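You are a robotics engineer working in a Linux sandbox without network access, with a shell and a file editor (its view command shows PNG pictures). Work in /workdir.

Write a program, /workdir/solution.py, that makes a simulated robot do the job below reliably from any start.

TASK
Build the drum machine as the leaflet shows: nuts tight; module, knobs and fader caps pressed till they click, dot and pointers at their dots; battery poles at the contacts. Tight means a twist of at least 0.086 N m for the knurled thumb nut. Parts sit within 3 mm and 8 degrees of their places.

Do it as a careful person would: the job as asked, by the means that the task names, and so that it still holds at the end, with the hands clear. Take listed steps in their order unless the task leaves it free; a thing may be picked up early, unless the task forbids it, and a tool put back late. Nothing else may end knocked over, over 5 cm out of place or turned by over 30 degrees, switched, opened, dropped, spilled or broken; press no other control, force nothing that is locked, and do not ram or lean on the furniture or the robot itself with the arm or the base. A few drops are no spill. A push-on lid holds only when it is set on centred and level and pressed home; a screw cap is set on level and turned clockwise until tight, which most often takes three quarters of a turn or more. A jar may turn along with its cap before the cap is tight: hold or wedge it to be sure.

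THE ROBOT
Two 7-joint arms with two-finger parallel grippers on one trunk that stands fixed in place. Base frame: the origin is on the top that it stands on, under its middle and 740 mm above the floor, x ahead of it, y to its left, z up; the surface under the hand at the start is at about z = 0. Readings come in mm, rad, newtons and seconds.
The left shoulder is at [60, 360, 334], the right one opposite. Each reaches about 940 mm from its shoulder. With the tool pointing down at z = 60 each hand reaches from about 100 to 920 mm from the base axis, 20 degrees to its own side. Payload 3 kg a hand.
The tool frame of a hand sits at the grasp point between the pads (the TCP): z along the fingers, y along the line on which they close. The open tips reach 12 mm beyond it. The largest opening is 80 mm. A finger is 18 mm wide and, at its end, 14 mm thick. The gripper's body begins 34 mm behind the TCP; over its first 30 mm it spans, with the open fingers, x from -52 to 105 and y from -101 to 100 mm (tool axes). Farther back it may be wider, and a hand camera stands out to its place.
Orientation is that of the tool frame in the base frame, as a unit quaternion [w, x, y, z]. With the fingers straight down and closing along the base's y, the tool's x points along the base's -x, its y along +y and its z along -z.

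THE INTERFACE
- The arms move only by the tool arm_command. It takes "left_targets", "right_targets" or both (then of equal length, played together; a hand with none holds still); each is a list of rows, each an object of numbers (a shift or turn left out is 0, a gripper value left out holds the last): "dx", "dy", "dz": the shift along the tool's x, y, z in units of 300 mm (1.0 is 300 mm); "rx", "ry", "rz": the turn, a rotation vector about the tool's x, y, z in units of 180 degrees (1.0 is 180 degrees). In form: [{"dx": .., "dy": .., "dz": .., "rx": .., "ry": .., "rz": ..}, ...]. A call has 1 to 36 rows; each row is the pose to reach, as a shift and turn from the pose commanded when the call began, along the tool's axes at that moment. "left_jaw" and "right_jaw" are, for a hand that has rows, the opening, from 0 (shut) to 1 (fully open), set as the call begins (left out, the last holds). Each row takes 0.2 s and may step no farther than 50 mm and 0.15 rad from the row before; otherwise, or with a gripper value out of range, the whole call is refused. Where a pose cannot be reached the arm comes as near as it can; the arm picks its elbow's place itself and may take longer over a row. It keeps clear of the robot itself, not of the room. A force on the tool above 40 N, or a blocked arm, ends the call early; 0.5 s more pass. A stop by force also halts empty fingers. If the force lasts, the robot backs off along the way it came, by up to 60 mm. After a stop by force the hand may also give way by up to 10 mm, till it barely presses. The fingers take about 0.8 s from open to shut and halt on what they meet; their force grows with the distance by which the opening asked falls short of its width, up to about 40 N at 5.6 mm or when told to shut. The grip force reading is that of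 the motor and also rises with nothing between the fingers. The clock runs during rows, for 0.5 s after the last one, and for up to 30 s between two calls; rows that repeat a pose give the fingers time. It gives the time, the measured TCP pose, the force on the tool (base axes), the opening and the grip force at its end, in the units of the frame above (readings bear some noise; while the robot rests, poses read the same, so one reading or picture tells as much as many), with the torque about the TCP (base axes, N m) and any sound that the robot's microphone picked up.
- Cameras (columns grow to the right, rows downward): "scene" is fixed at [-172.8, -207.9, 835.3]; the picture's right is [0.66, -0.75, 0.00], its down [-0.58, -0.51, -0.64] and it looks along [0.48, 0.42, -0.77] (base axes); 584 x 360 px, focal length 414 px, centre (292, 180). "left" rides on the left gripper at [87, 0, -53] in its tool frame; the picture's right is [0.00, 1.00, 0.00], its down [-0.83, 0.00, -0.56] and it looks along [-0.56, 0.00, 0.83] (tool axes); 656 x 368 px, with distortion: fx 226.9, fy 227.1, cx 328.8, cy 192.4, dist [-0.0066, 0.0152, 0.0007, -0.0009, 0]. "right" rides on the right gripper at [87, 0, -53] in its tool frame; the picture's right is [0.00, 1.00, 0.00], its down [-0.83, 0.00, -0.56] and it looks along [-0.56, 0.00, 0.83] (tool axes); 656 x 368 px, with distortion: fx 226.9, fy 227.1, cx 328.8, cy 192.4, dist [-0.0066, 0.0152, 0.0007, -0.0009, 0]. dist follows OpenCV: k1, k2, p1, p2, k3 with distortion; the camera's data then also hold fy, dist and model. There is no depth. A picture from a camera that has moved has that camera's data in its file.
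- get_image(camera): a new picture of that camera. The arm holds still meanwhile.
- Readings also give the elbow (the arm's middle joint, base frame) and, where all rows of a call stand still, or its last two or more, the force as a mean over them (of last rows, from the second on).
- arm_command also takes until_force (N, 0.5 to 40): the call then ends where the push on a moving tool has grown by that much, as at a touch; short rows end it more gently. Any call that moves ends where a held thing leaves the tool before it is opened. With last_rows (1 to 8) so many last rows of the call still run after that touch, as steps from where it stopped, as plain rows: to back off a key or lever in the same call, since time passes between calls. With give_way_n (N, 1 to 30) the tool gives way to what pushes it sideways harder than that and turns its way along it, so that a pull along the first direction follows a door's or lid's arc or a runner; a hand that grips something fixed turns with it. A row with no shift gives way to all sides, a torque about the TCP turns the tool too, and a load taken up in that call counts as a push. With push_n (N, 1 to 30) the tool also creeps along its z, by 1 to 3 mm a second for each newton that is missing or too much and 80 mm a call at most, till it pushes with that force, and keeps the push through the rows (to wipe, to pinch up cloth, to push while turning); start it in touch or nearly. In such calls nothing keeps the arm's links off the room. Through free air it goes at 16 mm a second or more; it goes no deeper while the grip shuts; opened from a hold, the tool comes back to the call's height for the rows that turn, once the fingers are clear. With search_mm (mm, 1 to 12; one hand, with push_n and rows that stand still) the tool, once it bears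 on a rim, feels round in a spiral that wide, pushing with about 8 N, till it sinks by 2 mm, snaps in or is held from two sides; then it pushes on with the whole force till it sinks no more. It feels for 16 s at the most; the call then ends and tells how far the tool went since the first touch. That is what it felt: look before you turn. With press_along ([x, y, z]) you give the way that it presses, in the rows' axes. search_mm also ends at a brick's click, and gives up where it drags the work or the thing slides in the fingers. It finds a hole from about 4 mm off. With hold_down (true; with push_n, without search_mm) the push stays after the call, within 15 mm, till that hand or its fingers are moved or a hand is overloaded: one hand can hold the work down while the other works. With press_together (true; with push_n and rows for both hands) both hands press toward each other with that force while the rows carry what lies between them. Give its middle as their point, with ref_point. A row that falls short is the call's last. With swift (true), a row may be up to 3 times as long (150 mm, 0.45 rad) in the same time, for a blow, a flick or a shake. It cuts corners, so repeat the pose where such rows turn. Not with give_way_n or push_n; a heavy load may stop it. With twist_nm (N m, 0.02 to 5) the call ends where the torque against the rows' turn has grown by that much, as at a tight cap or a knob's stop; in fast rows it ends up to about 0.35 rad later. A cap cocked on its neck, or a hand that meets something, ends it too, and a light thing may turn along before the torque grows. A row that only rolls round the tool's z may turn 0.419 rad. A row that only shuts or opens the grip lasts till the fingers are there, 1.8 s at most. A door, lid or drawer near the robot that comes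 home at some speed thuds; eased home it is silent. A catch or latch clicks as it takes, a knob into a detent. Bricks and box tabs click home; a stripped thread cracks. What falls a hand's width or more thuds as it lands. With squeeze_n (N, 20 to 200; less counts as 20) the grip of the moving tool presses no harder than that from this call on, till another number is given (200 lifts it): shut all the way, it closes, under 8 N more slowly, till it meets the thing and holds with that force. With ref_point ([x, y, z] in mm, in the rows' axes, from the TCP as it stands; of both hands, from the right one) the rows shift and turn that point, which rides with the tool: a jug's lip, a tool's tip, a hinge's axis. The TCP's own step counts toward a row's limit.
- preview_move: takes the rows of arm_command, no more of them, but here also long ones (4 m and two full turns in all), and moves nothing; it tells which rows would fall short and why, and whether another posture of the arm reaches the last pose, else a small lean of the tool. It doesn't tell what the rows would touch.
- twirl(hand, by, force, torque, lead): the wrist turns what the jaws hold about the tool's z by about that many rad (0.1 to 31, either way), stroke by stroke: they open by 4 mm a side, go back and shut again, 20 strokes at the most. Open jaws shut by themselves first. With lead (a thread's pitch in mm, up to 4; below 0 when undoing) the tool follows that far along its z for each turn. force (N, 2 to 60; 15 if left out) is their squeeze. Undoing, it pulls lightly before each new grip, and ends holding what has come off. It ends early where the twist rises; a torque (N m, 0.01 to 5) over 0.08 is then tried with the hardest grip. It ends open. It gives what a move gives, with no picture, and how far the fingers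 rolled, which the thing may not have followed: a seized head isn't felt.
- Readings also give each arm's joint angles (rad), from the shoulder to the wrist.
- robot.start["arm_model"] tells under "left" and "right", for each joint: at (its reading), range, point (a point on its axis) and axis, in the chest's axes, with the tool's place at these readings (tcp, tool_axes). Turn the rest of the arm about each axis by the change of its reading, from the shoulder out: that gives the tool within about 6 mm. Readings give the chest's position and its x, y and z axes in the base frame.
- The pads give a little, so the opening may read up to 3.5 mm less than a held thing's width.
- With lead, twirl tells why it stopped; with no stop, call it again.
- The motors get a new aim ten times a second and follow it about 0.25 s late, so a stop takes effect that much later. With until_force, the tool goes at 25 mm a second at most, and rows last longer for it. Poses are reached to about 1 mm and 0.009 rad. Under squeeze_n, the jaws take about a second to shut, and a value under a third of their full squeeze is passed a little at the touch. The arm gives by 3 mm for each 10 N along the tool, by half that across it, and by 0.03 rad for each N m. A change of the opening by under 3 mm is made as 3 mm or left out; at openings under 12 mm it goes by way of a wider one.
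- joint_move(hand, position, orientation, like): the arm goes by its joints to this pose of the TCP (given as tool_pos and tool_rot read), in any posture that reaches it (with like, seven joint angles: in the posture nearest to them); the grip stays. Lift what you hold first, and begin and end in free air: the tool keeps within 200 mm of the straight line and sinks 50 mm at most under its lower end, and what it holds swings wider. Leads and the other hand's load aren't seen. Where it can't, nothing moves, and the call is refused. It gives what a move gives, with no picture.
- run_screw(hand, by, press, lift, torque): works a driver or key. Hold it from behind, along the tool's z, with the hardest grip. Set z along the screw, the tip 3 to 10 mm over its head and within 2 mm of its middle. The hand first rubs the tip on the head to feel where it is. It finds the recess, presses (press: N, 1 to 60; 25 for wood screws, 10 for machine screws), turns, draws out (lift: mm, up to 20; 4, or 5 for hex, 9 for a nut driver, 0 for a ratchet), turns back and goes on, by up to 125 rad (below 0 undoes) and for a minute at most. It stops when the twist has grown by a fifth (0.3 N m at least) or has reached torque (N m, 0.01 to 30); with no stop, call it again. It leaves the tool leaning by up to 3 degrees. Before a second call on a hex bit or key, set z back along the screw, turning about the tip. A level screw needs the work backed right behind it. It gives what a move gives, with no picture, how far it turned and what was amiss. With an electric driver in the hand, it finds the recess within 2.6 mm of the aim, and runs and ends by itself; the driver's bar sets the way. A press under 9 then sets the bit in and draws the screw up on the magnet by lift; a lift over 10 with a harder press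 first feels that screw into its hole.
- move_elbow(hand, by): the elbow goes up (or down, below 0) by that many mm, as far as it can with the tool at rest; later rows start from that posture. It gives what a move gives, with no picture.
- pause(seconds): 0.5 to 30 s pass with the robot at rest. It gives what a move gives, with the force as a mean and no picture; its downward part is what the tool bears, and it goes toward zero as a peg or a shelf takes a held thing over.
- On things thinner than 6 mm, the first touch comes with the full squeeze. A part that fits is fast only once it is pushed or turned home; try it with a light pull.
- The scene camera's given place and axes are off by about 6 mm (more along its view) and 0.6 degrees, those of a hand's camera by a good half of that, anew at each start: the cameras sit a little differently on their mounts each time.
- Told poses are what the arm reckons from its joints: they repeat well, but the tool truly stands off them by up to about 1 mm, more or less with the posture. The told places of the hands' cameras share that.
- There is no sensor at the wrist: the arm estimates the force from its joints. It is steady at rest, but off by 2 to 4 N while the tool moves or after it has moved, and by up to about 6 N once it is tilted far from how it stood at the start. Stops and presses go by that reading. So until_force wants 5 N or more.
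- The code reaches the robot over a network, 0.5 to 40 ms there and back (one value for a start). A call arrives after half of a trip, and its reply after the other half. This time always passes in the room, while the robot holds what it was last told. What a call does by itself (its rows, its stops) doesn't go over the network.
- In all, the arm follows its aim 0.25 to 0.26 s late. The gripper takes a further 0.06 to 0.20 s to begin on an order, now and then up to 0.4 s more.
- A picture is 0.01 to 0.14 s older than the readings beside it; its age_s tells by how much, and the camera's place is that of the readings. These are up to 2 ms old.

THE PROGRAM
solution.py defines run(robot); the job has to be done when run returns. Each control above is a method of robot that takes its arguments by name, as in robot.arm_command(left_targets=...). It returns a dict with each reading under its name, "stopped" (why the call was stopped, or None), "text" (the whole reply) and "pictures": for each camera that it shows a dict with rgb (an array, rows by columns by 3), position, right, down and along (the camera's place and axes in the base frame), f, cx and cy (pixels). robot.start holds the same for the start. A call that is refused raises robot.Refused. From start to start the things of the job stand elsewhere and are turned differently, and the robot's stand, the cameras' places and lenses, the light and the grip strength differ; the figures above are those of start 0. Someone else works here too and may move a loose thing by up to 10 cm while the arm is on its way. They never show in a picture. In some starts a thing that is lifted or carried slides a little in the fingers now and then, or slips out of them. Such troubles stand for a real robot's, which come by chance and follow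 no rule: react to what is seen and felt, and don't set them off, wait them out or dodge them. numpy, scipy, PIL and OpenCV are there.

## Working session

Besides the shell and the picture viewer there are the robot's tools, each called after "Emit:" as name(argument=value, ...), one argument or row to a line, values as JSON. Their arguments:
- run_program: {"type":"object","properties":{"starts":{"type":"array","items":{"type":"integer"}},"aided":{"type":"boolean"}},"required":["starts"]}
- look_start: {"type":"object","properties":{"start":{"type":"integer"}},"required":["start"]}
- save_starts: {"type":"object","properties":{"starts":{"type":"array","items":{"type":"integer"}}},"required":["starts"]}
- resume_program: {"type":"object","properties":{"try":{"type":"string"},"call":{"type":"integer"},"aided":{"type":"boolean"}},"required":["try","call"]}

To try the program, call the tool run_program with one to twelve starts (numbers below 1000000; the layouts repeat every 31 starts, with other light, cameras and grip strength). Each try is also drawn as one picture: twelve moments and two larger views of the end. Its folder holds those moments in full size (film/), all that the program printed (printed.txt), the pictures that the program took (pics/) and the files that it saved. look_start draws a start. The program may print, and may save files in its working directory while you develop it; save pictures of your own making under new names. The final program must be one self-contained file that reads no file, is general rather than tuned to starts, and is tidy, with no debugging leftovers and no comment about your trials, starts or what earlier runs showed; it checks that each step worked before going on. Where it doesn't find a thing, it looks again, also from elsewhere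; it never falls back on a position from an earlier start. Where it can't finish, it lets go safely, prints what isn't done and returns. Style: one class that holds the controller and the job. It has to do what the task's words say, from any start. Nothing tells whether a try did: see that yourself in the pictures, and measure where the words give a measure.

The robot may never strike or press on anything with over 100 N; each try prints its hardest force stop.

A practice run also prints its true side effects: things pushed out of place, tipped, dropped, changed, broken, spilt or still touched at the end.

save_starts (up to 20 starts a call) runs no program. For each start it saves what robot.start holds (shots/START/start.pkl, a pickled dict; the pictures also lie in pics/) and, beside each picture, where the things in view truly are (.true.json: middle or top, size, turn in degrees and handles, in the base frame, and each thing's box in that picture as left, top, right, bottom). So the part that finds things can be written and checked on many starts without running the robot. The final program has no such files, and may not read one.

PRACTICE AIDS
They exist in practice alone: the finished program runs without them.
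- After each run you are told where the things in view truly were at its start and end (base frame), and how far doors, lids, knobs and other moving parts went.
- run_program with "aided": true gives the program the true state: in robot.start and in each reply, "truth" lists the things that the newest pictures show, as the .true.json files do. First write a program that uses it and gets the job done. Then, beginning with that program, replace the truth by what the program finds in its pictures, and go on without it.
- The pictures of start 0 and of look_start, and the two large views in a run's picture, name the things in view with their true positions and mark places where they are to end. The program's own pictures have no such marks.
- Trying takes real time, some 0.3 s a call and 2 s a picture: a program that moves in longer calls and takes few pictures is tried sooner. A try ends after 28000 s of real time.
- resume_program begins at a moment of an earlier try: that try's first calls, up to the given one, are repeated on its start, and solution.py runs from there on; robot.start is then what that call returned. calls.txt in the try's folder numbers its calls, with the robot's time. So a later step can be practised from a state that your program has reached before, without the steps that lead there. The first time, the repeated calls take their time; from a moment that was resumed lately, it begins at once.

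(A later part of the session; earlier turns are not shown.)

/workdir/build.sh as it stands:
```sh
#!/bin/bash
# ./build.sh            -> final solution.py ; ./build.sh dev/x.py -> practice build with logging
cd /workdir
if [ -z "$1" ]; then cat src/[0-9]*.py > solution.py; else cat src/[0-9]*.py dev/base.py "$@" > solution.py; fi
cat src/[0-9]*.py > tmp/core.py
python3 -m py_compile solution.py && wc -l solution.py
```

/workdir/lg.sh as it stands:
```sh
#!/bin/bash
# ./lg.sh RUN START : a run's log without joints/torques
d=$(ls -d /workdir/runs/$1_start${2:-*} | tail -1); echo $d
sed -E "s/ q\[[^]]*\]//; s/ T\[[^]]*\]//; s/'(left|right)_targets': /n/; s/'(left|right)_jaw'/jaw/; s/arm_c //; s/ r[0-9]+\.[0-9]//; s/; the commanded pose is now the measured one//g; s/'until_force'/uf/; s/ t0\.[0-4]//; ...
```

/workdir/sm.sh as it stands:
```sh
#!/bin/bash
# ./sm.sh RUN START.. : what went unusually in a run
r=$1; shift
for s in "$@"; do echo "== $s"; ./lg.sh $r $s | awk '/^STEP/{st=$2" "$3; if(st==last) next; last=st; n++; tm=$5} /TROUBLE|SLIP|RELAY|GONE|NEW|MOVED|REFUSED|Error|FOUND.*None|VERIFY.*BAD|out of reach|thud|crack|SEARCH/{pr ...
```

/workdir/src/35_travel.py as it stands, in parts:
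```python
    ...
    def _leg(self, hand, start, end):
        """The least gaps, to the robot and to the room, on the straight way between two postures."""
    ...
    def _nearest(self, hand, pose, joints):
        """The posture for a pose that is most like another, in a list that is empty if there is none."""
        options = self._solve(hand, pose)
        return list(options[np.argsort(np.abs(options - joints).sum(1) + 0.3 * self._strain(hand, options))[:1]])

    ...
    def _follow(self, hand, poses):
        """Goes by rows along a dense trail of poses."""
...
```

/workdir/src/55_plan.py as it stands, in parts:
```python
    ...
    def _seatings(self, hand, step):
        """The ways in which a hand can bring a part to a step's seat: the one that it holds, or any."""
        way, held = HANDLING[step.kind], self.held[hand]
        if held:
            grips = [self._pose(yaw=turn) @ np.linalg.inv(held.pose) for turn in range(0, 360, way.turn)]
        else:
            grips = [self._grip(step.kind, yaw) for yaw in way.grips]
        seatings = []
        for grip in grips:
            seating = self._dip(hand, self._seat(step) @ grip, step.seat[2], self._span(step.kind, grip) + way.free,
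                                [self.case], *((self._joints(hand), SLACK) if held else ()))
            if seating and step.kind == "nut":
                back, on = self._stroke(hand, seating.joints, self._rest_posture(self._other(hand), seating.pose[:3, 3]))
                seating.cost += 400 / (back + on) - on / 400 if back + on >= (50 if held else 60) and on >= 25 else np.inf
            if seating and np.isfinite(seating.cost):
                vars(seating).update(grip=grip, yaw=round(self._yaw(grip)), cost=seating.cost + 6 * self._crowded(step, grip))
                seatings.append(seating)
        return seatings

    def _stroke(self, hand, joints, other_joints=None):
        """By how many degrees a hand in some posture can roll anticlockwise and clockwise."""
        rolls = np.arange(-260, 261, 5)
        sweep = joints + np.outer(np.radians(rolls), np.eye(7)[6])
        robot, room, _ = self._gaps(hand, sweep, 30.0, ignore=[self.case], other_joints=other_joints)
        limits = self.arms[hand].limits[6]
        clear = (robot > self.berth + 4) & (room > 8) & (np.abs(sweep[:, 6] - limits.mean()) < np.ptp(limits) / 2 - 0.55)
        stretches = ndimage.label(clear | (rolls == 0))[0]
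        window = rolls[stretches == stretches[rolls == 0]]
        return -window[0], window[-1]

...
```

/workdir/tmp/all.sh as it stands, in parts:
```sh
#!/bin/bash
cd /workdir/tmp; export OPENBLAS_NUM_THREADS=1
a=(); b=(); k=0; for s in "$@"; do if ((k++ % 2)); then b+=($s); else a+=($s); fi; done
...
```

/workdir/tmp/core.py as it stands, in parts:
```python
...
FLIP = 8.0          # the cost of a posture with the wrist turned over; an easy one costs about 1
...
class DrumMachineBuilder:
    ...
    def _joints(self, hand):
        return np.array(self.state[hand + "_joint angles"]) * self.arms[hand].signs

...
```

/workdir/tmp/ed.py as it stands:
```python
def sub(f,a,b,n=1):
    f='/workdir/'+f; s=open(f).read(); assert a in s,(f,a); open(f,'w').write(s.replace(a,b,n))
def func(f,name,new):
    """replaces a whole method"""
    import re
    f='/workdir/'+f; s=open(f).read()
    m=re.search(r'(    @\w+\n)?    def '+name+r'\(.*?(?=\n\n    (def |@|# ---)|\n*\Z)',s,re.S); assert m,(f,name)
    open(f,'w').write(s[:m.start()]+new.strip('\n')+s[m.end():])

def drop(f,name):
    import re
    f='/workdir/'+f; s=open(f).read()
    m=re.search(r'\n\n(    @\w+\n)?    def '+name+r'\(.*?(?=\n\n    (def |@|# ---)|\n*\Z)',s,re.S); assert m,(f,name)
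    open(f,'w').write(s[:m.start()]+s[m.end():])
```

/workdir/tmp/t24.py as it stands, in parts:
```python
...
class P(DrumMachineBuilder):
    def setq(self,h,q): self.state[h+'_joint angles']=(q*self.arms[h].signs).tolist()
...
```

```bash
cd /workdir && sed -E "s/ T\[[^]]*\]//; s/ F\[[^]]*\]//; s/'(left|right)_targets': /n/; s/arm_c //; s/ r[0-9]+\.[0-9]//; s/ +/ /g; s/@.*//" runs/042_start124/log.txt | awk '/^STEP 1[0-2]/{f=1} f' | grep -v "^ fit" | grep -B14 "taken anew" | cut -c1-150 | grep -v "^ #.*\(jaw\|until\)" | head -50
```

```text
 #453 pic 82 right hover nut
 #456 pic 83 right grasp nut
 HELD [ 0.51 -0.57 14.33] y-150.1 t0.1
 #457 r {n2} -> [259. 19. 89.8] y-150.1 t0.1 w16.8 g43.3 q[ 1.09 0.17 0. 2.63 -0.01 0.34 -2.57] t860 
RELAY right nut
 #458 joint r {} -> [260.4 19.1 89.3] y-150.1 t0.1 w16.8 g42.1 q[ 1.08 0.17 0. 2.63 -0.01 0.34 -2.57] t862 
 #459 r {n1} -> [260.4 19.2 89.4] y-150.1 t0.1 w16.8 g43.0 q[ 1.08 0.17 0. 2.63 -0.01 0.34 -2.57] t863 
 #460 pic 84 right setdown
 #464 r {n5} -> [260.5 19.6 96.4] y-150.1 t0.1 w24.8 g0.0 q[ 1.03 0.15 0.05 2.63 -0.03 0.36 -2.56] t871 
TROUBLE attempt the nut has to be taken anew 
--
 #467 pic 85 right hover nut
 #470 pic 86 right grasp nut
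 HELD [ 0.52 -0.42 15.48] y-150.1 t0.1
 #471 r {n2} -> [260.1 20.3 90.3] y-150.1 t0.1 w16.8 g43.6 q[ 1.05 0.17 0.03 2.63 -0.02 0.34 -2.56] t881 
RELAY right nut
 #472 joint r {} -> [261. 19.8 90.9] y-150.1 t0.1 w16.8 g43.0 q[ 1.05 0.17 0.03 2.63 -0.02 0.34 -2.56] t882 
 #473 r {n1} -> [260.6 20.1 90.4] y-150.1 t0.1 w16.8 g43.2 q[ 1.05 0.17 0.03 2.63 -0.02 0.34 -2.56] t883 
 #474 pic 87 right setdown
 #478 r {n5} -> [260.8 19.8 96.8] y-150.1 t0.1 w24.8 g0.1 q[ 1.05 0.15 0.03 2.63 -0.02 0.36 -2.56] t892 
TROUBLE attempt the nut has to be taken anew 
```

```bash
cd /workdir && python3 - <<'EOF'
import sys; sys.path.insert(0,'/workdir/tmp')
from ed import *
sub('src/55_plan.py','''        clear = (robot > self.berth + 4) & (room > 8) & (np.abs(sweep[:, 6] - limits.mean()) < np.ptp(limits) / 2 - 0.55)
''','''        clear = ((robot > np.minimum(self.berth + 4, robot[rolls == 0] - 1)) & (room > 8)
                 & (np.abs(sweep[:, 6] - limits.mean()) < np.ptp(limits) / 2 - 0.55))
''')
sub('src/55_plan.py','''                seating.cost += 400 / (back + on) - on / 400 if back + on >= (50 if held else 60) and on >= 25 else np.inf
''','''                seating.cost += 400 / (back + on) - on / 400 if back + on >= (50 if held else 60) and on >= 25 else np.inf
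                seating.cost += FLIP * (abs(seating.joints[4]) > 1.5)
''')
EOF
./build.sh && cat tmp/all.sh && cat tmp/t24.py | head -60
```

```text
2159 solution.py
#!/bin/bash
cd /workdir/tmp; export OPENBLAS_NUM_THREADS=1
a=(); b=(); k=0; for s in "$@"; do if ((k++ % 2)); then b+=($s); else a+=($s); fi; done
(python3 t24.py 0 ${a[@]} > o1.txt 2>&1 & python3 t24.py 0 ${b[@]} > o2.txt 2>&1; wait)
cat o1.txt o2.txt | sed 's/np.int64//g; s/ t0.0//g; s/  */ /g; s/\.[0-9]* /. /g; s/ -\?0\. \?\]/]/g; s/\. / /g' | cut -c1-230
from off import *
import time
class P(DrumMachineBuilder):
    def setq(self,h,q): self.state[h+'_joint angles']=(q*self.arms[h].signs).tolist()
    def _travel(self,goal):
        try: r=self._route(goal.hand,goal.joints)
        except self.Trouble:
            h=goal.hand; q=self._joints(h); f=lambda l:f"rob {l.robot:.0f} room {l.room:.0f} tame {l.tame}"
            self.note+=f"\n      from {sh(self,self._chain(h,q).tool[0])} {q} {f(self._leg(h,q,q))}\n      to {sh(self,goal.pose)} {goal.joints} {f(self._leg(h,goal.joints,goal.joints))}\n      direct {f(self._leg(h,q,goal.joints))} other {self._joints(self._other(h))} held {bool(self.held[h])}\n   "
            self.barred.append(goal); raise
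        self.parked.discard(goal.hand); self.setq(goal.hand,goal.joints)
        self.note+=f" [{goal.hand[0]}{len(r)}{'r' if min(l.robot for l in r)<SWING_GAP else ''}{'' if min(l.tools[:,2,2].max() for l in r)<-.97 else ' tilt%d'%np.degrees(np.arccos(-max(l.tools[:,2,2].max() for l in r)))}]"
    def take(self,pick):
        h=pick.hand; self._take_over(h,pick.pose[:3,3]); self._travel(pick)
        self.loose=[p for p in self.loose if p is not pick.part]; self.held[h]=NS(thing=pick.part,pose=np.linalg.inv(pick.grip)); self.state[h+'_width']=pick.opening-12
def run(s,verbose):
    b,V=resurvey(s); b.__class__=P; b.parked=set(HANDS); t0=time.process_time(); out=[]
    for p in b.loose:
        if p.kind=='plate': p.colour='cream'
    b._arrange()
    for step in b.steps:
        b.note=''; flag=False; b.leeway=0; b.berth=ROBOT_GAP
        parts=[p for p in b.loose if b._sort(p)==b._sort(step)]
        try:
            if not parts: raise b.Trouble('no part')
            seatings={h:b._seatings(h,step) for h in HANDS}
            if not any(seatings.values()): raise b.Trouble('no seating')
            plan=b._plan(parts,step,seatings)
            if not plan or plan.cost>FLIP and b._cheapest([plan,b._relay_plan(parts,step,seatings)]).spot is not None:
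                flag=True
                r=b._relay_plan(parts,step,seatings)
                if not r: b.leeway=4; b.berth=12; b.note+=' LEEWAY'; r=b._relay_plan(parts,step,seatings)
                if not r: raise b.Trouble('no relay '+str([p.pose[:2,3] for p in parts]))
                b.note+=f" RELAY {r.pick.hand} {sh(b,r.pick.part.pose)} grip {sh(b,r.pick.grip)} w{r.pick.opening:.0f} c{r.pick.pinch.cost:.1f}/{r.pick.cost:.1f} -> {sh(b,r.spot)}"
                b.take(r.pick); b._take_over(r.pick.hand,r.spot[:3,3]); b._travel(b._dip(r.pick.hand,r.spot@r.pick.grip,0.,r.pick.opening,(),r.pick.joints)); b.held[r.pick.hand]=None; r.pick.part.pose=r.spot; b.loose.append(r.pick.part)
                plan=b._plan(parts,step,seatings)
            h=plan.pick.hand
            b.take(plan.pick); b._take_over(h,plan.seating.pose[:3,3]); b._travel(plan.seating); b.held[h]=None; b.done.append(step)
            b.note+=f" {h} cost {plan.cost:.1f} pick {plan.pick.pose[:2,3].round()} q5 {plan.pick.joints[4]:.1f}->{plan.seating.joints[4]:.1f}"+(f" stroke {b._stroke(h,plan.seating.joints)}" if step.kind=='nut' else '')
            flag|=plan.cost>9 or max(abs(plan.pick.joints[4]),abs(plan.seating.joints[4]))>.7 or any(c in b.note for c in ('4]','5]','4r','5r','6]','6r'))
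        except b.Trouble as e:
            b.note+=' TROUBLE '+str(e); flag=True; b.held=dict.fromkeys(HANDS)
        out.append(h[0] if 'TROUBLE' not in b.note else '!')
        if flag or verbose: print('  ',s,step.kind,step.colour,b.note)
    print(s,''.join(out),'case',sh(b,b.case.pose),'cpu',round(time.process_time()-t0))
for s in sys.argv[2:]: run(int(s),int(sys.argv[1]))
```

```bash
cd /workdir && timeout 500 tmp/all.sh 0 2 | tail -30; ./build.sh dev/xlib.py dev/full.py
```

```text
During handling of the above exception, another exception occurred:

Traceback (most recent call last):
 File "/workdir/tmp/t24.py", line 46, in <module>
 for s in sys.argv[2:]: run(int(s),int(sys.argv[1]))
 ~~~^^^^^^^^^^^^^^^^^^^^^^^^^
 File "/workdir/tmp/t24.py", line 38, in run
 b.take(plan.pick); b._take_over(h,plan.seating.pose[:3,3]); b._travel(plan.seating); b.held[h]=None; b.done.append(step)
 ~~~~~~^^^^^^^^^^^
 File "/workdir/tmp/t24.py", line 14, in take
 h=pick.hand; self._take_over(h,pick.pose[:3,3]); self._travel(pick)
 ~~~~~~~~~~~~~~~^^^^^^^^^^^^^^^^^^^
 File "/workdir/tmp/core.py", line 1180, in _take_over
 self._park(self._other(hand), point)
 ~~~~~~~~~~^^^^^^^^^^^^^^^^^^^^^^^^^^
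 File "/workdir/tmp/core.py", line 695, in _park
 self._back_off(self._other(hand))
 ~~~~~~~~~~~~~~^^^^^^^^^^^^^^^^^^^
 File "/workdir/tmp/core.py", line 679, in _back_off
 self._follow(hand, max(legs, key=lambda leg: leg.gaps[-1]).tools[1:])
 ~~~~~~~~~~~~^^^^^^^^^^^^^^^^^^^^^^^^^^^^^^^^^^^^^^^^^^^^^^^^^^^^^^^^^
 File "/workdir/tmp/core.py", line 662, in _follow
 self._play(hand, rows[first:first + 18])
 ~~~~~~~~~~^^^^^^^^^^^^^^^^^^^^^^^^^^^^^^
 File "/workdir/tmp/core.py", line 432, in _play
 reply = self._call("arm_command", **options)
 File "/workdir/tmp/core.py", line 412, in _call
 except self.robot.Refused as refusal:
 ^^^^^^^^^^^^^^^^^^
AttributeError: 'types.SimpleNamespace' object has no attribute 'Refused'
2471 solution.py
```

```bash
cd /workdir && python3 - <<'EOF'
import sys; sys.path.insert(0,'/workdir/tmp')
from ed import *
sub('tmp/t24.py','''    def take(self,pick):''','''    def _follow(self,h,poses):
        q=self._joints(h); g0=self._leg(h,q,q).robot; q=self._nearest(h,poses[-1],q)[0]; self.setq(h,q); self.note+=f" BACK {h} {g0:.0f}>{self._leg(h,q,q).robot:.0f}"
    def take(self,pick):''')
EOF
./build.sh; timeout 500 tmp/all.sh 0 2 | tail -30; ./build.sh dev/xlib.py dev/full.py
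```

```text
2159 solution.py
 0 battery orange RELAY left [470 350.] y132 grip [ 2 0 23.05] y-90 w58 c3.4/3 -> [440 0.] y132 [l1] [l1] [l2] [r2] [l1] [r1] right cost 2 pick [440.] q5 -0.0->-0.0
 0 pad blue RELAY right [477 -61.] y24 grip [ 2 0 17.49] y0 t15 w42 c2.4/2 -> [500 -40.] y24 [r1 tilt15] [r1 tilt15] [r1 tilt14] [r1r] right cost 1 pick [500 -40.] q5 0.0->0.0
 0 plate cream RELAY left [208 561.] y-28 grip [-0 31 19.09] y90 t15 w68 c2.5/3 -> [220 20.] y-28 [r2] [l1 tilt14] [r1] [l2 tilt15] [l2 tilt17] [r2] [l1] [r1r] right cost 2 pick [234 45.] q5 0.0->-0.0
 0 nut yellow RELAY left [ 180 -123.] y-0 grip [-3 -0 17.59] y-165 t15 w29 c3.4/4 -> [260 20.] y-0 [r2] [l2] [l1 tilt16] [l2] [r2] [l1] [r2r] right cost 11 pick [260 20.] q5 0.0->-1 stroke ((25), (75))
0 lrrrrrrrrlrrrrrrrrr case [320 280.] y-90 cpu 23
 2 module purple RELAY left [437 533.] y84 grip [-0 0 19.3] y-90 w52 c2.1/2 -> [260 60.] y84 [l2] [l1] [l2] [r2] [l1] [r1] right cost 3 pick [260 60.] q5 -0.1->0.0
 2 plate cream RELAY left [170 624.] y90 grip [ 2 29 19.09] y-0 t15 w30 c2.5/3 -> [220 40.] y90 [r2] [l1 tilt14] [r1] [l4] [l4] [r2] [l1] [r1r] right cost 3 pick [191 40.] q5 -0.0->-0.0
 2 nut yellow RELAY right [503 125.] y-0 grip [-2 0 17.74] y-0 t12 w29 c3.4/3 -> [480 140.] y-0 [r1] [l1] [r1] [r2] [l2] [l1] left cost 3 pick [480 140.] q5 0.0->0 stroke ((25), (230))
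 2 nut yellow RELAY right [595 22.] y-0 grip [ 1 -3 17.28] y105 t20 w29 c3.7/4 -> [520 20.] y-0 [r2] [r1 tilt20] [r2] [l1] [r2r] right cost 10 pick [520 20.] q5 0.0->-1 stroke ((25), (75))
 2 knob teal RELAY left [269 -90.] y-0 grip [-1 3 19.68] y-75 t20 w30 c3.4/4 -> [240 -60.] y-0 [r2] [l2] [l1 tilt20] [l1 tilt20] [l1] left cost 1 pick [240 -60.] q5 -0.0->-0.0
2 rrrrrrrrrlrrrrrrlrr case [319 284.] y-89 cpu 37
2471 solution.py
```

Emit:
run_program(
  starts=[155,188,165,171],
  aided=true,
)

```text
start 155: the program ran to its end; ended at 1243 s after 695 calls; force stops 1, the hardest at 40 N; side effects: none; picture: runs/046_start155/film.png
truly, at the start (base frame, mm): drum machine case middle [320.0, 281.0, 26.0], turned -90.0 degrees; square battery middle [466.0, 357.0, 9.0], turned -48.0 degrees; red drum pad middle [259.0, 19.0, 9.0], turned 81.0 degrees; blue drum pad middle [134.0, 75.0, 9.0], turned -90.0 degrees; yellow drum pad middle [350.0, 106.0, 9.0], turned -10.0 degrees; blue drum pad middle [478.0, -61.0, 9.0], turned 114.0 degrees; yellow drum pad middle [128.0, 146.0, 9.0], turned -118.0 degrees; red drum pad middle [143.0, -26.0, 9.0], turned 173.0 degrees; face plate middle [210.0, 562.0, 9.0], turned -28.0 degrees; sound module middle [442.0, 704.0, 8.0], turned 118.0 degrees; knurled thumb nut middle [478.0, 62.0, 6.0], turned -100.0 degrees; knurled thumb nut middle [181.0, -122.0, 6.0], turned 113.0 degrees; knurled thumb nut middle [558.0, -19.0, 6.0], turned -24.0 degrees; knurled thumb nut middle [450.0, 165.0, 6.0], turned 102.0 degrees; black pointer knob middle [485.0, 108.0, 9.0], turned -103.0 degrees; teal pointer knob middle [371.0, 33.0, 9.0], turned -67.0 degrees
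truly, at the end (base frame, mm): drum machine case middle [319.0, 279.0, 26.0], turned -91.0 degrees; red drum pad middle [256.0, 323.0, 37.0], turned 89.0 degrees; blue drum pad middle [302.0, 322.0, 37.0], turned -91.0 degrees; yellow drum pad middle [301.0, 280.0, 37.0], turned -1.0 degrees; blue drum pad middle [255.0, 280.0, 37.0], turned -1.0 degrees; yellow drum pad middle [255.0, 237.0, 37.0], turned -91.0 degrees; red drum pad middle [301.0, 236.0, 37.0], turned 89.0 degrees; face plate middle [319.0, 279.0, 45.0], turned -91.0 degrees; knurled thumb nut middle [395.0, 370.0, 45.0], turned -71.0 degrees; knurled thumb nut middle [245.0, 372.0, 45.0], turned 117.0 degrees; knurled thumb nut middle [243.0, 188.0, 45.0], turned -17.0 degrees; knurled thumb nut middle [393.0, 186.0, 45.0], turned 164.0 degrees; black pointer knob middle [387.0, 260.0, 49.0], turned -90.0 degrees; teal pointer knob middle [387.0, 296.0, 49.0], turned -90.0 degrees; black pointer knob middle [388.0, 332.0, 49.0], turned -91.0 degrees; teal pointer knob middle [386.0, 224.0, 49.0], turned -94.0 degrees

start 188: the program ran to its end; ended at 1179 s after 668 calls; force stops 0; side effects: none; picture: runs/046_start188/film.png
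truly, at the start (base frame, mm): drum machine case middle [320.0, 285.0, 26.0], turned -90.0 degrees; square battery middle [466.0, 277.0, 9.0], turned -26.0 degrees; red drum pad middle [480.0, -2.0, 9.0], turned -119.0 degrees; blue drum pad middle [133.0, 79.0, 9.0], turned 62.0 degrees; yellow drum pad middle [109.0, 195.0, 9.0], turned -173.0 degrees; blue drum pad middle [333.0, 44.0, 9.0], turned 121.0 degrees; yellow drum pad middle [198.0, 127.0, 9.0], turned 163.0 degrees; red drum pad middle [488.0, 209.0, 9.0], turned 108.0 degrees; face plate middle [171.0, 624.0, 9.0], turned 91.0 degrees; sound module middle [438.0, 534.0, 8.0], turned -94.0 degrees; knurled thumb nut middle [186.0, 197.0, 6.0], turned -57.0 degrees; knurled thumb nut middle [596.0, 22.0, 6.0], turned -39.0 degrees; knurled thumb nut middle [504.0, 125.0, 6.0], turned 87.0 degrees; knurled thumb nut middle [188.0, 239.0, 6.0], turned -163.0 degrees; black pointer knob middle [395.0, 124.0, 9.0], turned -80.0 degrees; teal pointer knob middle [360.0, -9.0, 9.0], turned 43.0 degrees
truly, at the end (base frame, mm): drum machine case middle [321.0, 280.0, 26.0], turned -92.0 degrees; red drum pad middle [258.0, 324.0, 37.0], turned -92.0 degrees; blue drum pad middle [257.0, 281.0, 37.0], turned 88.0 degrees; yellow drum pad middle [256.0, 239.0, 37.0], turned 178.0 degrees; blue drum pad middle [304.0, 323.0, 37.0], turned 178.0 degrees; yellow drum pad middle [303.0, 280.0, 37.0], turned 178.0 degrees; red drum pad middle [301.0, 237.0, 37.0], turned 178.0 degrees; face plate middle [321.0, 280.0, 45.0], turned -92.0 degrees; knurled thumb nut middle [243.0, 190.0, 45.0], turned -21.0 degrees; knurled thumb nut middle [248.0, 373.0, 45.0], turned -65.0 degrees; knurled thumb nut middle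 [398.0, 369.0, 45.0], turned 90.0 degrees; knurled thumb nut middle [393.0, 186.0, 45.0], turned -161.0 degrees; black pointer knob middle [388.0, 260.0, 49.0], turned -92.0 degrees; teal pointer knob middle [389.0, 296.0, 49.0], turned -89.0 degrees; black pointer knob middle [390.0, 332.0, 49.0], turned -89.0 degrees; teal pointer knob middle [387.0, 224.0, 49.0], turned -95.0 degrees

start 165: the program ran to its end; ended at 1299 s after 752 calls; force stops 0; side effects: none; picture: runs/046_start165/film.png
truly, at the start (base frame, mm): drum machine case middle [320.0, 285.0, 26.0], turned -90.0 degrees; square battery middle [523.0, 607.0, 9.0], turned -30.0 degrees; red drum pad middle [310.0, 64.0, 9.0], turned -24.0 degrees; blue drum pad middle [74.0, 154.0, 9.0], turned -9.0 degrees; yellow drum pad middle [154.0, 107.0, 9.0], turned -3.0 degrees; blue drum pad middle [218.0, -43.0, 9.0], turned 171.0 degrees; yellow drum pad middle [159.0, 187.0, 9.0], turned -73.0 degrees; red drum pad middle [489.0, 322.0, 9.0], turned 159.0 degrees; face plate middle [240.0, 569.0, 9.0], turned 141.0 degrees; sound module middle [417.0, 488.0, 8.0], turned 105.0 degrees; knurled thumb nut middle [452.0, -86.0, 6.0], turned -156.0 degrees; knurled thumb nut middle [373.0, 135.0, 6.0], turned -78.0 degrees; knurled thumb nut middle [268.0, -62.0, 6.0], turned -179.0 degrees; knurled thumb nut middle [511.0, -7.0, 6.0], turned 6.0 degrees; black pointer knob middle [465.0, 199.0, 9.0], turned -71.0 degrees; teal pointer knob middle [378.0, 47.0, 9.0], turned 33.0 degrees
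truly, at the end (base frame, mm): drum machine case middle [320.0, 285.0, 26.0], turned -91.0 degrees; red drum pad middle [256.0, 328.0, 37.0], turned -1.0 degrees; blue drum pad middle [256.0, 286.0, 37.0], turned -1.0 degrees; yellow drum pad middle [302.0, 285.0, 37.0], turned -1.0 degrees; blue drum pad middle [302.0, 328.0, 37.0], turned 179.0 degrees; yellow drum pad middle [255.0, 243.0, 37.0], turned -90.0 degrees; red drum pad middle [301.0, 242.0, 37.0], turned 179.0 degrees; face plate middle [320.0, 285.0, 45.0], turned -91.0 degrees; knurled thumb nut middle [246.0, 377.0, 45.0], turned -128.0 degrees; knurled thumb nut middle [244.0, 193.0, 45.0], turned 17.0 degrees; knurled thumb nut middle [394.0, 192.0, 45.0], turned -87.0 degrees; knurled thumb nut middle [396.0, 376.0, 45.0], turned 8.0 degrees; black pointer knob middle [388.0, 338.0, 49.0], turned -89.0 degrees; teal pointer knob middle [388.0, 302.0, 49.0], turned -91.0 degrees; black pointer knob middle [387.0, 266.0, 49.0], turned -90.0 degrees; teal pointer knob middle [387.0, 230.0, 49.0], turned -87.0 degrees

start 171: the program ran to its end; ended at 1511 s after 893 calls; force stops 0; side effects: none; picture: runs/046_start171/film.png
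truly, at the start (base frame, mm): drum machine case middle [314.0, -26.0, 26.0], turned -82.0 degrees; square battery middle [482.0, 86.0, 9.0], turned -118.0 degrees; red drum pad middle [356.0, -260.0, 9.0], turned -65.0 degrees; blue drum pad middle [526.0, -337.0, 9.0], turned 127.0 degrees; yellow drum pad middle [470.0, 19.0, 9.0], turned 84.0 degrees; blue drum pad middle [197.0, -329.0, 9.0], turned 139.0 degrees; yellow drum pad middle [481.0, -95.0, 9.0], turned 41.0 degrees; red drum pad middle [190.0, -235.0, 9.0], turned -69.0 degrees; face plate middle [295.0, 256.0, 9.0], turned -146.0 degrees; sound module middle [494.0, 246.0, 8.0], turned -65.0 degrees; knurled thumb nut middle [114.0, -188.0, 6.0], turned -61.0 degrees; knurled thumb nut middle [263.0, -256.0, 6.0], turned 3.0 degrees; knurled thumb nut middle [277.0, -192.0, 6.0], turned 73.0 degrees; knurled thumb nut middle [183.0, -399.0, 6.0], turned 75.0 degrees; black pointer knob middle [340.0, -188.0, 9.0], turned 29.0 degrees; teal pointer knob middle [260.0, -301.0, 9.0], turned 19.0 degrees
truly, at the end (base frame, mm): drum machine case middle [314.0, -25.0, 26.0], turned -82.0 degrees; red drum pad middle [302.0, -70.0, 37.0], turned -82.0 degrees; blue drum pad middle [290.0, 15.0, 37.0], turned -172.0 degrees; yellow drum pad middle [256.0, -76.0, 37.0], turned 8.0 degrees; blue drum pad middle [251.0, -34.0, 37.0], turned -172.0 degrees; yellow drum pad middle [296.0, -27.0, 37.0], turned 98.0 degrees; red drum pad middle [245.0, 9.0, 37.0], turned -82.0 degrees; face plate middle [314.0, -26.0, 45.0], turned -82.0 degrees; knurled thumb nut middle [401.0, -107.0, 45.0], turned 10.0 degrees; knurled thumb nut middle [252.0, -127.0, 45.0], turned 108.0 degrees; knurled thumb nut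 middle [376.0, 76.0, 45.0], turned 148.0 degrees; knurled thumb nut middle [227.0, 56.0, 45.0], turned 94.0 degrees; black pointer knob middle [384.0, -34.0, 49.0], turned -80.0 degrees; teal pointer knob middle [379.0, 2.0, 49.0], turned -78.0 degrees; black pointer knob middle [374.0, 37.0, 49.0], turned -84.0 degrees; teal pointer knob middle [389.0, -70.0, 49.0], turned -72.0 degrees
Not sure: the knob does not sit right.
```

```bash
cd /workdir; W=190 ./sm.sh 046 155 188 165 171 | grep -v 'MOVED\|RELAY\|REFUSED joint' | sed -E 's/@.*//' | uniq -c | head -90
```

```text
      1 == 155
      1 [0 module] TROUBLE attempt the fingers did not shut on the module 
      1 [0 module] GONE module purple [442.53 703.79]
      1 [0 module] NEW module purple [447.9 652.18] 0.9
      2 [6 pad] TROUBLE attempt the pad does not go into its seat 
      1 [6 pad] TROUBLE attempt the pad has to be taken anew 
      1 last step 18 cap t1209 real time 1503 cpu 66 calls 695
      1 == 188
      1 [1 battery] TROUBLE attempt the battery does not sit right 
      1 last step 18 cap t1147 real time 1480 cpu 70 calls 656
      1 == 165
      1 [0 module] TROUBLE attempt the fingers did not shut on the module 
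      1 [0 module] GONE module purple [417.36 488.27]
      1 [0 module] NEW module purple [445.97 401.21] 0.93
      1 [7 pad] NEW knob black [163.34 119.58] 0.62
      1 [7 pad] GONE knob black [163.34 119.58]
      3 [12 nut] TROUBLE attempt the nut has to be taken anew 
      1 last step 18 cap t1248 real time 1559 cpu 85 calls 752
      1 == 171
      1 [12 nut]  #391 l {n3} -> [265.3 -388.2 114.4] y-176.0 F[-1.7, 0.3, 0.7] w36.6 g0.2 t730 left hand out of reach, approached as far as the arm can: row 3 (row 3: the arm would meet the other a
      1 [12 nut]  #392 l {n3} -> [265.4 -388.1 114.5] y-176.0 F[-2.3, -0.1, 1.6] w36.6 g0.0 t731 left hand out of reach, approached as far as the arm can: row 1 (row 1: the arm would meet the other 
      1 [12 nut]  #393 l {n13} -> [265.4 -388.1 114.5] y-176.0 F[-2.5, -0.3, 1.7] w36.6 g0.1 t732 left hand out of reach, approached as far as the arm can: row 1 (row 1: the arm would meet the other
      1 [12 nut]  #399 l {n3} -> [307. -400.6 150.2] y45.0 F[-4.1, -0.5, -0.4] w36.6 g0.0 t742 left hand out of reach, approached as far as the arm can: row 1 (row 1: the arm would meet the other ar
      1 [12 nut]  #406 l {n16} -> [270.4 -390.1 147.4] y-105.4 F[-2.6, 1.2, 1.2] w36.6 g0.1 t756 left hand out of reach, approached as far as the arm can: row 10 (row 10: the arm would meet the othe
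      7 [12 nut] TROUBLE attempt neither hand can bring the nut to its seat 
      1 [12 nut]  #568 l {uf: 12, n4, jaw: 29.1} -> [191. -398.4 32.9] y179.9 t19.8 F[-4.3, -1.2, 3.0] w28.8 g0.0 t1025 left hand out of reach, approached as far as the arm can: row 3 (row 3: the ar
      1 [12 nut] TROUBLE attempt the left hand did not arrive: it fell short 
      1 [12 nut]  #575 l {n7} -> [264.8 -376.2 111.1] y115.1 t0.5 F[-2.4, -0.1, 3.0] w33.8 g0.0 t1037 left hand out of reach, approached as far as the arm can: row 4 (row 4: the arm would meet the o
      1 [12 nut]  #576 l {n7} -> [265. -376.3 111.5] y115.2 F[-2.6, 0.0, 3.1] w33.8 g0.0 t1038 left hand out of reach, approached as far as the arm can: row 1 (row 1: the arm would meet the other ar
      2 [12 nut] TROUBLE attempt neither hand can bring the nut to its seat 
      1 [16 knob] TROUBLE attempt there is no room to set the knob down 
      2 [16 knob] TROUBLE attempt the knob does not sit right 
      1 last step 18 cap t1478 real time 1699 cpu 102 calls 853
```

```bash
cd /workdir && ./lg.sh 046 171 | awk '/^STEP 16/{f=1} /^STEP 17/{f=0} f' | sed -E "s/@.*//" | cut -c1-140 | grep -v "^ fit [12] [36]" | head -120
```

```text
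STEP 16 knob teal t1375 real 1545 call 762
 HOVER left [410.29 -381.6 -0. ] y-0.0 grip [0.8 2.97 16.86] y-105.0 t20.0 w 30 cost 4.6
 #763 joint r {} -> [284.1 -736.3 713.9] y-54.3 t6.0 F[-1.2, -1.9, -0.1] w25.8 g0.0 t1379 
 #764 joint l {} -> [417.5 -353.6 91.9] y-105.0 t19.9 F[-5.8, 0.6, 2.6] w24.0 g0.0 t1382 
 #765 l {n1} -> [417.6 -353.4 91.7] y-104.9 t19.9 F[-6.2, 1.0, 2.6] w24.0 g0.2 t1383 
 #766 pic 133 left hover knob
 HOVER left [408.86 -380.81 0. ] y48.6 grip [3.08 2.71 19.68] y-138.6 t20.0 w 30 cost 4.3
 #767 joint l {} -> [408.9 -351. 94.9] y-89.9 t20.0 F[-4.4, -1.2, 1.6] w24.0 g0.1 t1386 
 #768 l {n1} -> [408.7 -350.9 94.5] y-90.1 t20.0 F[-4.2, -1.2, 1.8] w24.0 g0.0 t1386 
 #769 pic 134 left hover knob
 #770 l {uf: 12, n4, jaw: 30.1} -> [409.2 -376.4 19.3] y-90.1 t19.9 F[-3.9, -1.9, 2.5] w30.1 g0.0 t1391 
 #771 l {'squeeze_n': 200, n1, jaw: 0.0} -> [409.3 -376.4 19.3] y-90.1 t19.9 F[-4.0, -2.1, 2.6] w17.9 g40.5 t1392 
 #772 pic 135 left grasp knob
 HELD [2.32 2.52 18.34] y-127.3 t19.9
 #773 l {n2} -> [408.6 -351. 93.9] y-90.1 t19.9 F[-4.6, -1.2, 1.4] w17.9 g41.1 t1393 
RELAY left knob
TROUBLE attempt there is no room to set the knob down 
STEP 16 knob teal t1393 real 1563 call 773
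 #774 joint r {} -> [304.8 -775.2 685.4] y-54.2 t7.0 F[-1.0, -0.6, 0.0] w25.8 g0.1 t1395 
 #775 joint l {} -> [418.6 -281.6 95.4] y-131.0 F[-3.4, -1.1, 0.9] w17.9 g41.5 t1396 
 #776 joint l {} -> [402.2 -78.5 93.3] y150.2 t20.2 F[-3.6, -0.8, 1.2] w17.9 g40.8 t1399 
 #777 l {n1} -> [402.3 -78.7 93.7] y150.3 t20.2 F[-3.0, -1.0, 1.5] w17.9 g40.6 t1400 
 #778 pic 136 left seat knob
 HOLD knob [-0.63 -1.11 -0.29 -0.02 0.01 -2.76]
 #779 l {uf: 12, n3} -> [391.6 -71.1 74.9] y153.0 t19.7 F[-1.5, -1.5, 0.7] w17.9 g41.0 t1402 
 ALIGNED [0. -0.04 -0.04 0.16 0.1 0.1 ]
 #780 l {uf: 9, n8} -> [391.8 -71.7 61.3] y153.0 t19.7 F[-3.7, -2.8, 1.3] w17.9 g40.8 t1404 STOP stopped in row 8 (left hand): TOUCH 
 INSERTED knob foot-rest 1.1 off [0.2 -0.56 2.44 -0.16 -0.1 -0.1 ]
 #781 pic 137 left point knob
 HOLD knob [0.19 0.38 -0.36 -0.01 0.01 4.57]
 #782 l {n3} -> [391.8 -72. 61.6] y148.3 t19.7 F[-3.6, -0.1, 2.3] w17.9 g40.9 t1405 
 #783 pic 138 left point knob
 HOLD knob [0. 0. 0. 0. 0. 0.]
 POINTED [54.32 68.49 42.37] y-0.2
 #784 l {'push_n': 24, n10} -> [391.6 -72.2 59.2] y148.3 t19.3 F[0.1, 0.4, 24.7] w17.9 g40.7 t1408 heard: snap
 #785 l {n1, jaw: 23.9} -> [391.7 -72.1 59.2] y148.3 t19.4 F[-3.1, 0.5, 0.8] w23.8 g0.0 t1410 
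 #786 l {n3} -> [398. -75.7 85.9] y148.3 t19.4 F[-4.3, -0.3, -0.3] w23.8 g0.1 t1411 
 #787 pic 139 left verify knob
 ONSEAT knob [-0.02 -0.04 0.05 -0. -0. 8.05]
 TRUTH drum machine case [314.0, -26.0, 26.0] -82.0 0 [0.0, 52.0]
TROUBLE attempt the knob does not sit right 
 #788 l {n3} -> [406.5 -80.8 115.3] y148.3 t19.4 F[-2.2, -1.3, 0.4] w23.8 g0.0 t1412 
STEP 16 knob teal t1412 real 1592 call 788
REGRIP
 #789 joint l {} -> [480.9 272.8 447.5] y-106.1 F[-3.1, -3.4, -0.9] w23.8 g0.0 t1415 
 #790 joint l {} -> [315. 786.3 675. ] y54.6 t6.6 F[-2.8, 0.2, 0.8] w23.8 g0.1 t1418 
 #791 joint r {} -> [578.8 -428.1 463.4] y47.0 F[-0.8, -1.3, 1.3] w25.8 g0.1 t1420 
 #792 joint r {} -> [388.6 -70.2 92. ] y147.7 F[-0.6, -2.1, 0.0] w25.8 g0.1 t1422 
 #793 r {n1} -> [389. -70.1 92.4] y147.7 F[-0.7, -2.1, 0.2] w25.8 g0.0 t1423 
 #794 pic 140 right regrip knob
 ONSEAT knob [0.07 0.11 -0.08 -0. -0. 9.03]
 #795 r {uf: 12, n4, jaw: 24.3} -> [389.5 -70.4 57.5] y156.3 F[-0.5, -1.5, -0.8] w25.8 g0.1 t1425 
 #796 r {'squeeze_n': 200, n1, jaw: 0.0} -> [389. -71. 57.5] y156.3 F[-1.5, -3.7, -0.4] w18.1 g41.1 t1426 
 #797 pic 141 right grasp knob
 HELD [0.13 -1. 17.13] y-130.5
 #798 r {n1, jaw: 24.1} -> [389.4 -69.9 57.3] y156.3 F[-0.5, -1.4, -1.1] w24.2 g0.1 t1428 
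 #799 r {n3} -> [389.4 -70.5 96.8] y156.3 F[-0.4, -1.4, -1.0] w24.2 g0.0 t1429 
 #800 pic 142 right verify knob
 ONSEAT knob [0.14 0.31 -0.09 -0. -0. 9.12]
 TRUTH drum machine case [314.0, -25.0, 26.0] -82.0 0 [0.0, 52.0]
TROUBLE attempt the knob does not sit right 
STEP 16 knob teal t1429 real 1609 call 800
REGRIP
 #801 joint r {} -> [463. -292.6 330.9] y93.9 F[0.0, -1.2, 0.6] w24.2 g0.1 t1432 
 #802 joint r {} -> [306.6 -776.4 684.2] y-54.7 t6.9 F[-1.2, -0.6, 0.9] w24.2 g0.1 t1435 
 #803 joint l {} -> [455.8 302.5 459. ] y-119.7 F[-0.7, -0.5, 1.3] w23.8 g0.1 t1438 
 #804 joint l {} -> [389.5 -70.1 91.7] y132.4 F[-3.3, -0.6, 2.3] w23.8 g0.1 t1441 
 #805 l {n1} -> [389.6 -70.1 92. ] y132.4 F[-3.2, -0.5, 2.0] w23.8 g0.0 t1441 
 #806 pic 143 left regrip knob
 ONSEAT knob [0.29 0.27 -0.29 0.01 -0.02 10.2 ]
 #807 l {uf: 12, n4, jaw: 24.3} -> [388.9 -70. 57.1] y142.7 F[-1.8, 0.2, 3.6] w23.8 g0.2 t1444 
 #808 l {'squeeze_n': 200, n1, jaw: 0.0} -> [388.8 -70.3 57.2] y143.0 F[-2.3, 0.2, 3.1] w17.9 g40.6 t1445 
 #809 pic 144 left grasp knob
 HELD [-0.27 -0.36 16.83] y-142.1
 #810 l {n1, jaw: 23.9} -> [388.8 -70.2 57.1] y143.0 F[-2.5, 0.1, 1.2] w23.8 g0.1 t1446 
 #811 l {n3} -> [389. -70. 96.7] y143.0 F[-3.3, -0.5, 0.4] w23.8 g0.0 t1447 
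 #812 pic 145 left verify knob
 ONSEAT knob [0.23 0.31 -0.27 0.01 -0.01 9.48]
 TRUTH drum machine case [314.0, -25.0, 26.0] -82.0 0 [0.0, 52.0]
```

```bash
cd /workdir/tmp && cat t90.py | head -30; python3 t90.py 046 171:135,136,137,138
```

```text
from off import *
ims=[]
for a in sys.argv[2:]:
    s,i=map(int,a.split(':')); b,V=rworld(int(sys.argv[1]),s); v=V[i]
    if v.held: c=(v.tool@v.held[1])[:3,3]+[0,0,12]
    else:
        print('no held'); c=v.tool[:3,3]
    im=crop(b,v,c,half=36,s=5.5,g=.7)[:396,:396]; cv2.putText(im,f'{s}:{i} {v.tag}',(3,14),0,.45,(255,255,255)); ims.append(im)
n=min(4,len(ims)); ims+= [np.zeros_like(ims[0])]*(-len(ims)%n)
cv2.imwrite('/workdir/tmp/a.png',np.vstack([np.hstack(ims[i:i+n]) for i in range(0,len(ims),n)]))Traceback (most recent call last):
  File "/workdir/tmp/t90.py", line 4, in <module>
    s,i=map(int,a.split(':')); b,V=rworld(int(sys.argv[1]),s); v=V[i]
    ^^^
ValueError: invalid literal for int() with base 10: '135,136,137,138'
```

View /workdir/tmp/a.png

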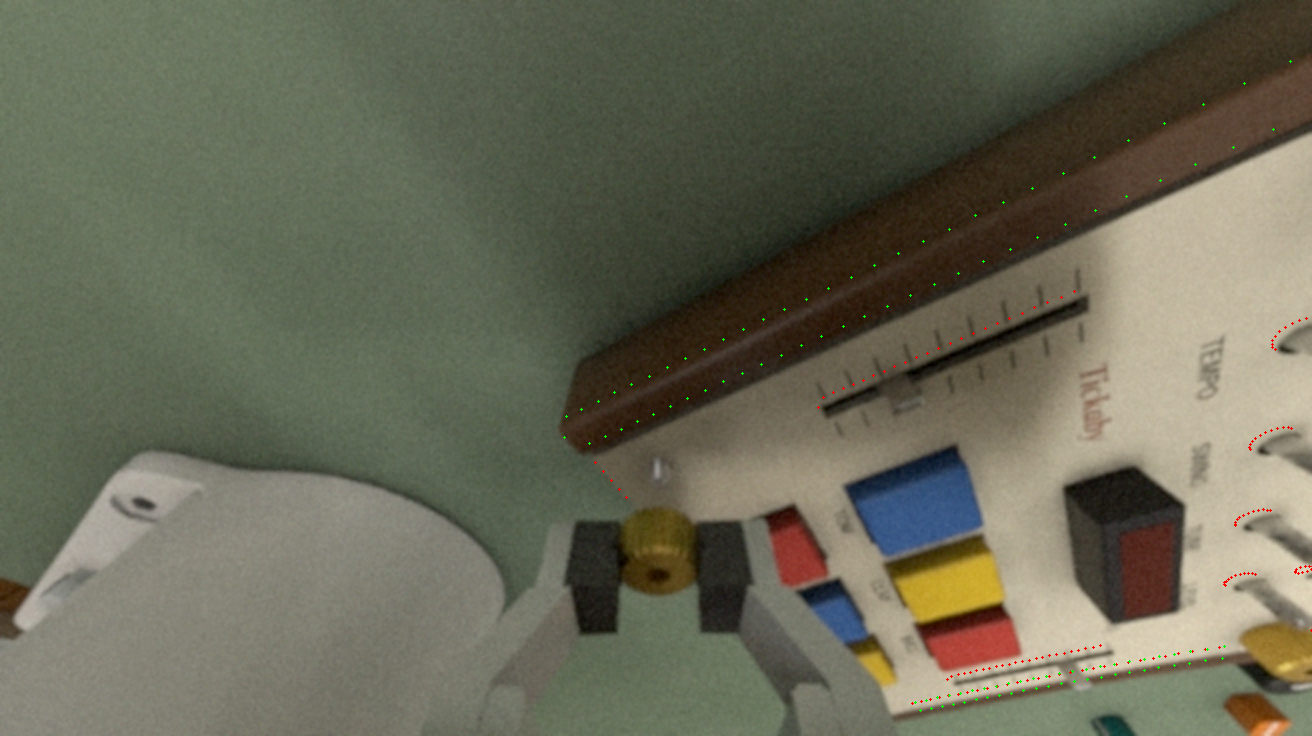

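```bash
cd /workdir/tmp && python3 t90.py 046 171:135 171:136 171:137 171:138; cd ..; ./lg.sh 046 171 | awk '/pic 135 /{f=1} /pic 139 /{f=0} f' | grep "^ fit\|pic" | cut -c1-120
```

```text
no held
 #772 pic 135 left grasp knob
 fit 2 3 [408.94 -379.78 0.99] y31.7 d [0.25 0.37 0.33 0. 0. -4.7 ] 23 0.62
 fit 1 3 [408.98 -379.81 0.96] y32.6 d [0.04 -0.03 -0.03 0. 0. 0.87] 12 0.52
 #778 pic 136 left seat knob
 fit 2 3 [398.8 -77.74 75.29] y-89.6 d [-0.59 -1.04 0.41 -0.02 0.01 -3.23] 26 0.72
 fit 1 3 [398.76 -77.81 75.09] y-85.3 d [-0.04 -0.07 -0.21 0.02 -0.01 4.24] 16 0.7
 fit 2 3 [313.31 -26.1 0. ] y-82.2 d [-0.81 -0.03 0. 0. 0. 0.09] 134 0.66
 fit 1 6 [313.55 -25.95 0.25] y-82.4 d [0.24 0.16 0.25 0.03 -0. -0.12] 104 0.95
 #781 pic 137 left point knob
 fit 2 3 [388.53 -70.72 42.36] y-80.2 d [-0.06 -0.12 0.2 0.02 -0.02 -9.71] 24 0.67
 fit 1 3 [388.55 -70.67 42.3 ] y-79.0 d [0.03 0.05 -0.06 -0. 0. 1.2 ] 18 0.78
 #783 pic 138 left point knob
 fit 2 3 [388.95 -70.22 42.92] y-95.9 d [0.03 0.05 -0.18 0. -0. -1.3 ] 19 0.53
 fit 1 3 [388.95 -70.22 42.92] y-94.8 d [-0. -0.01 -0.01 -0. 0. 1.08] 6 0.26
```

View /workdir/tmp/a.png

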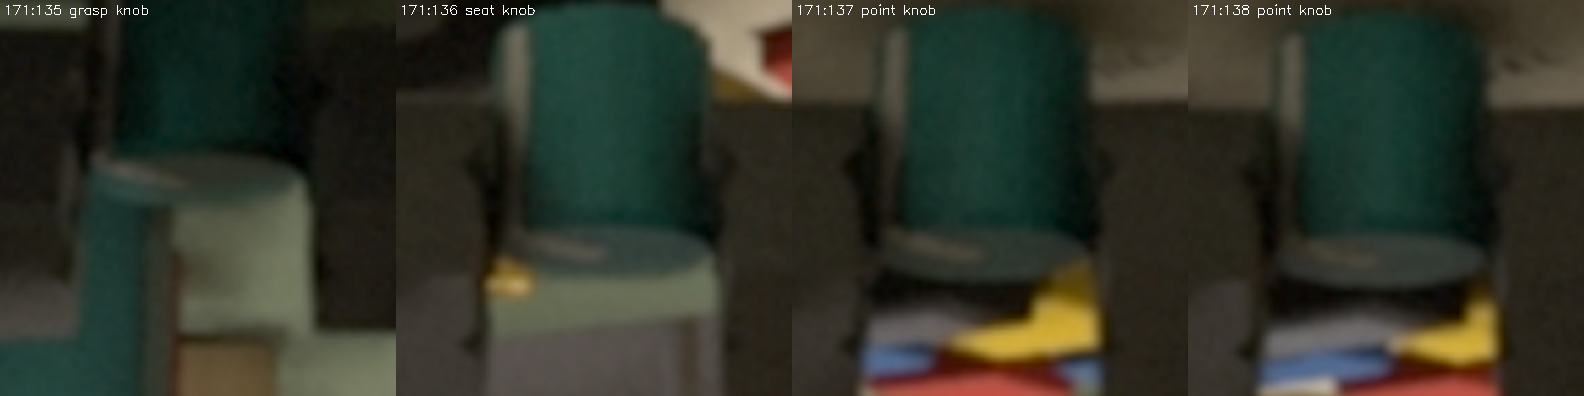

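```bash
cd /workdir && for s in 155 188 165 171; do echo == $s; ./lg.sh 046 $s | awk '/^STEP 13/{f=1} /^STEP 17/{f=0} f' | grep -A3 "pic .*point knob\|POINTED\|ONSEAT" | grep "HOLD\|POINTED\|ONSEAT\|point knob\|TRUTH.*knob" | sed -E 's/.*pic ([0-9]+) (l|r).*/p\1\2/; s/.*HOLD knob.* ([-0-9.]+) ?\]/d\1/; s/.*POINTED.* y([-0-9.]+).*/=\1/; s/.*ONSEAT knob.* ([-0-9.]+) ?\]/ ON \1\n/; s/.*TRUTH.*\] ([-0-9.]+) .*/T\1/' | tr '\n' ' ' | sed 's/  /\n/g'| paste - - | head -12; done
```

```text
== 155
p96r d-0.01 =-0.2	ON -1.59
p102r d0.02 =0.1	ON -1.36
T-90.0 p108r d0.47 =0.6	ON -0.23
T-90.0 p114l d-0.99 =-0.9	ON -1.58
== 188
p90r d0.37 =0.5	ON 1.35
p96r d-0.43 =-0.7	ON 1.39
T-89.0 p102r d0.33 =0.3	ON -1.83
T-92.0 p112r d1.04 =0.7	ON -0.73
== 165
p106r d1.2 =1.1	ON 0.29
T-89.0 p112r d-0.72 =-0.6	ON -2.65
T-91.0 p118r d0.26 =0.2	ON -0.16
p124r d0.71 =0.8	ON 1.58
== 171
 ON -1.57	p124l d-1.26 p125l d-0.21 =-0.2
ON 4.05	T-78.0 p131l d-1. =-0.7
ON 1.25	T-80.0 p137l d4.57 p138l d0. =-0.2
ON 8.05	 ON 9.03
 ON 9.12	 ON 10.2
 ON 9.48	
```

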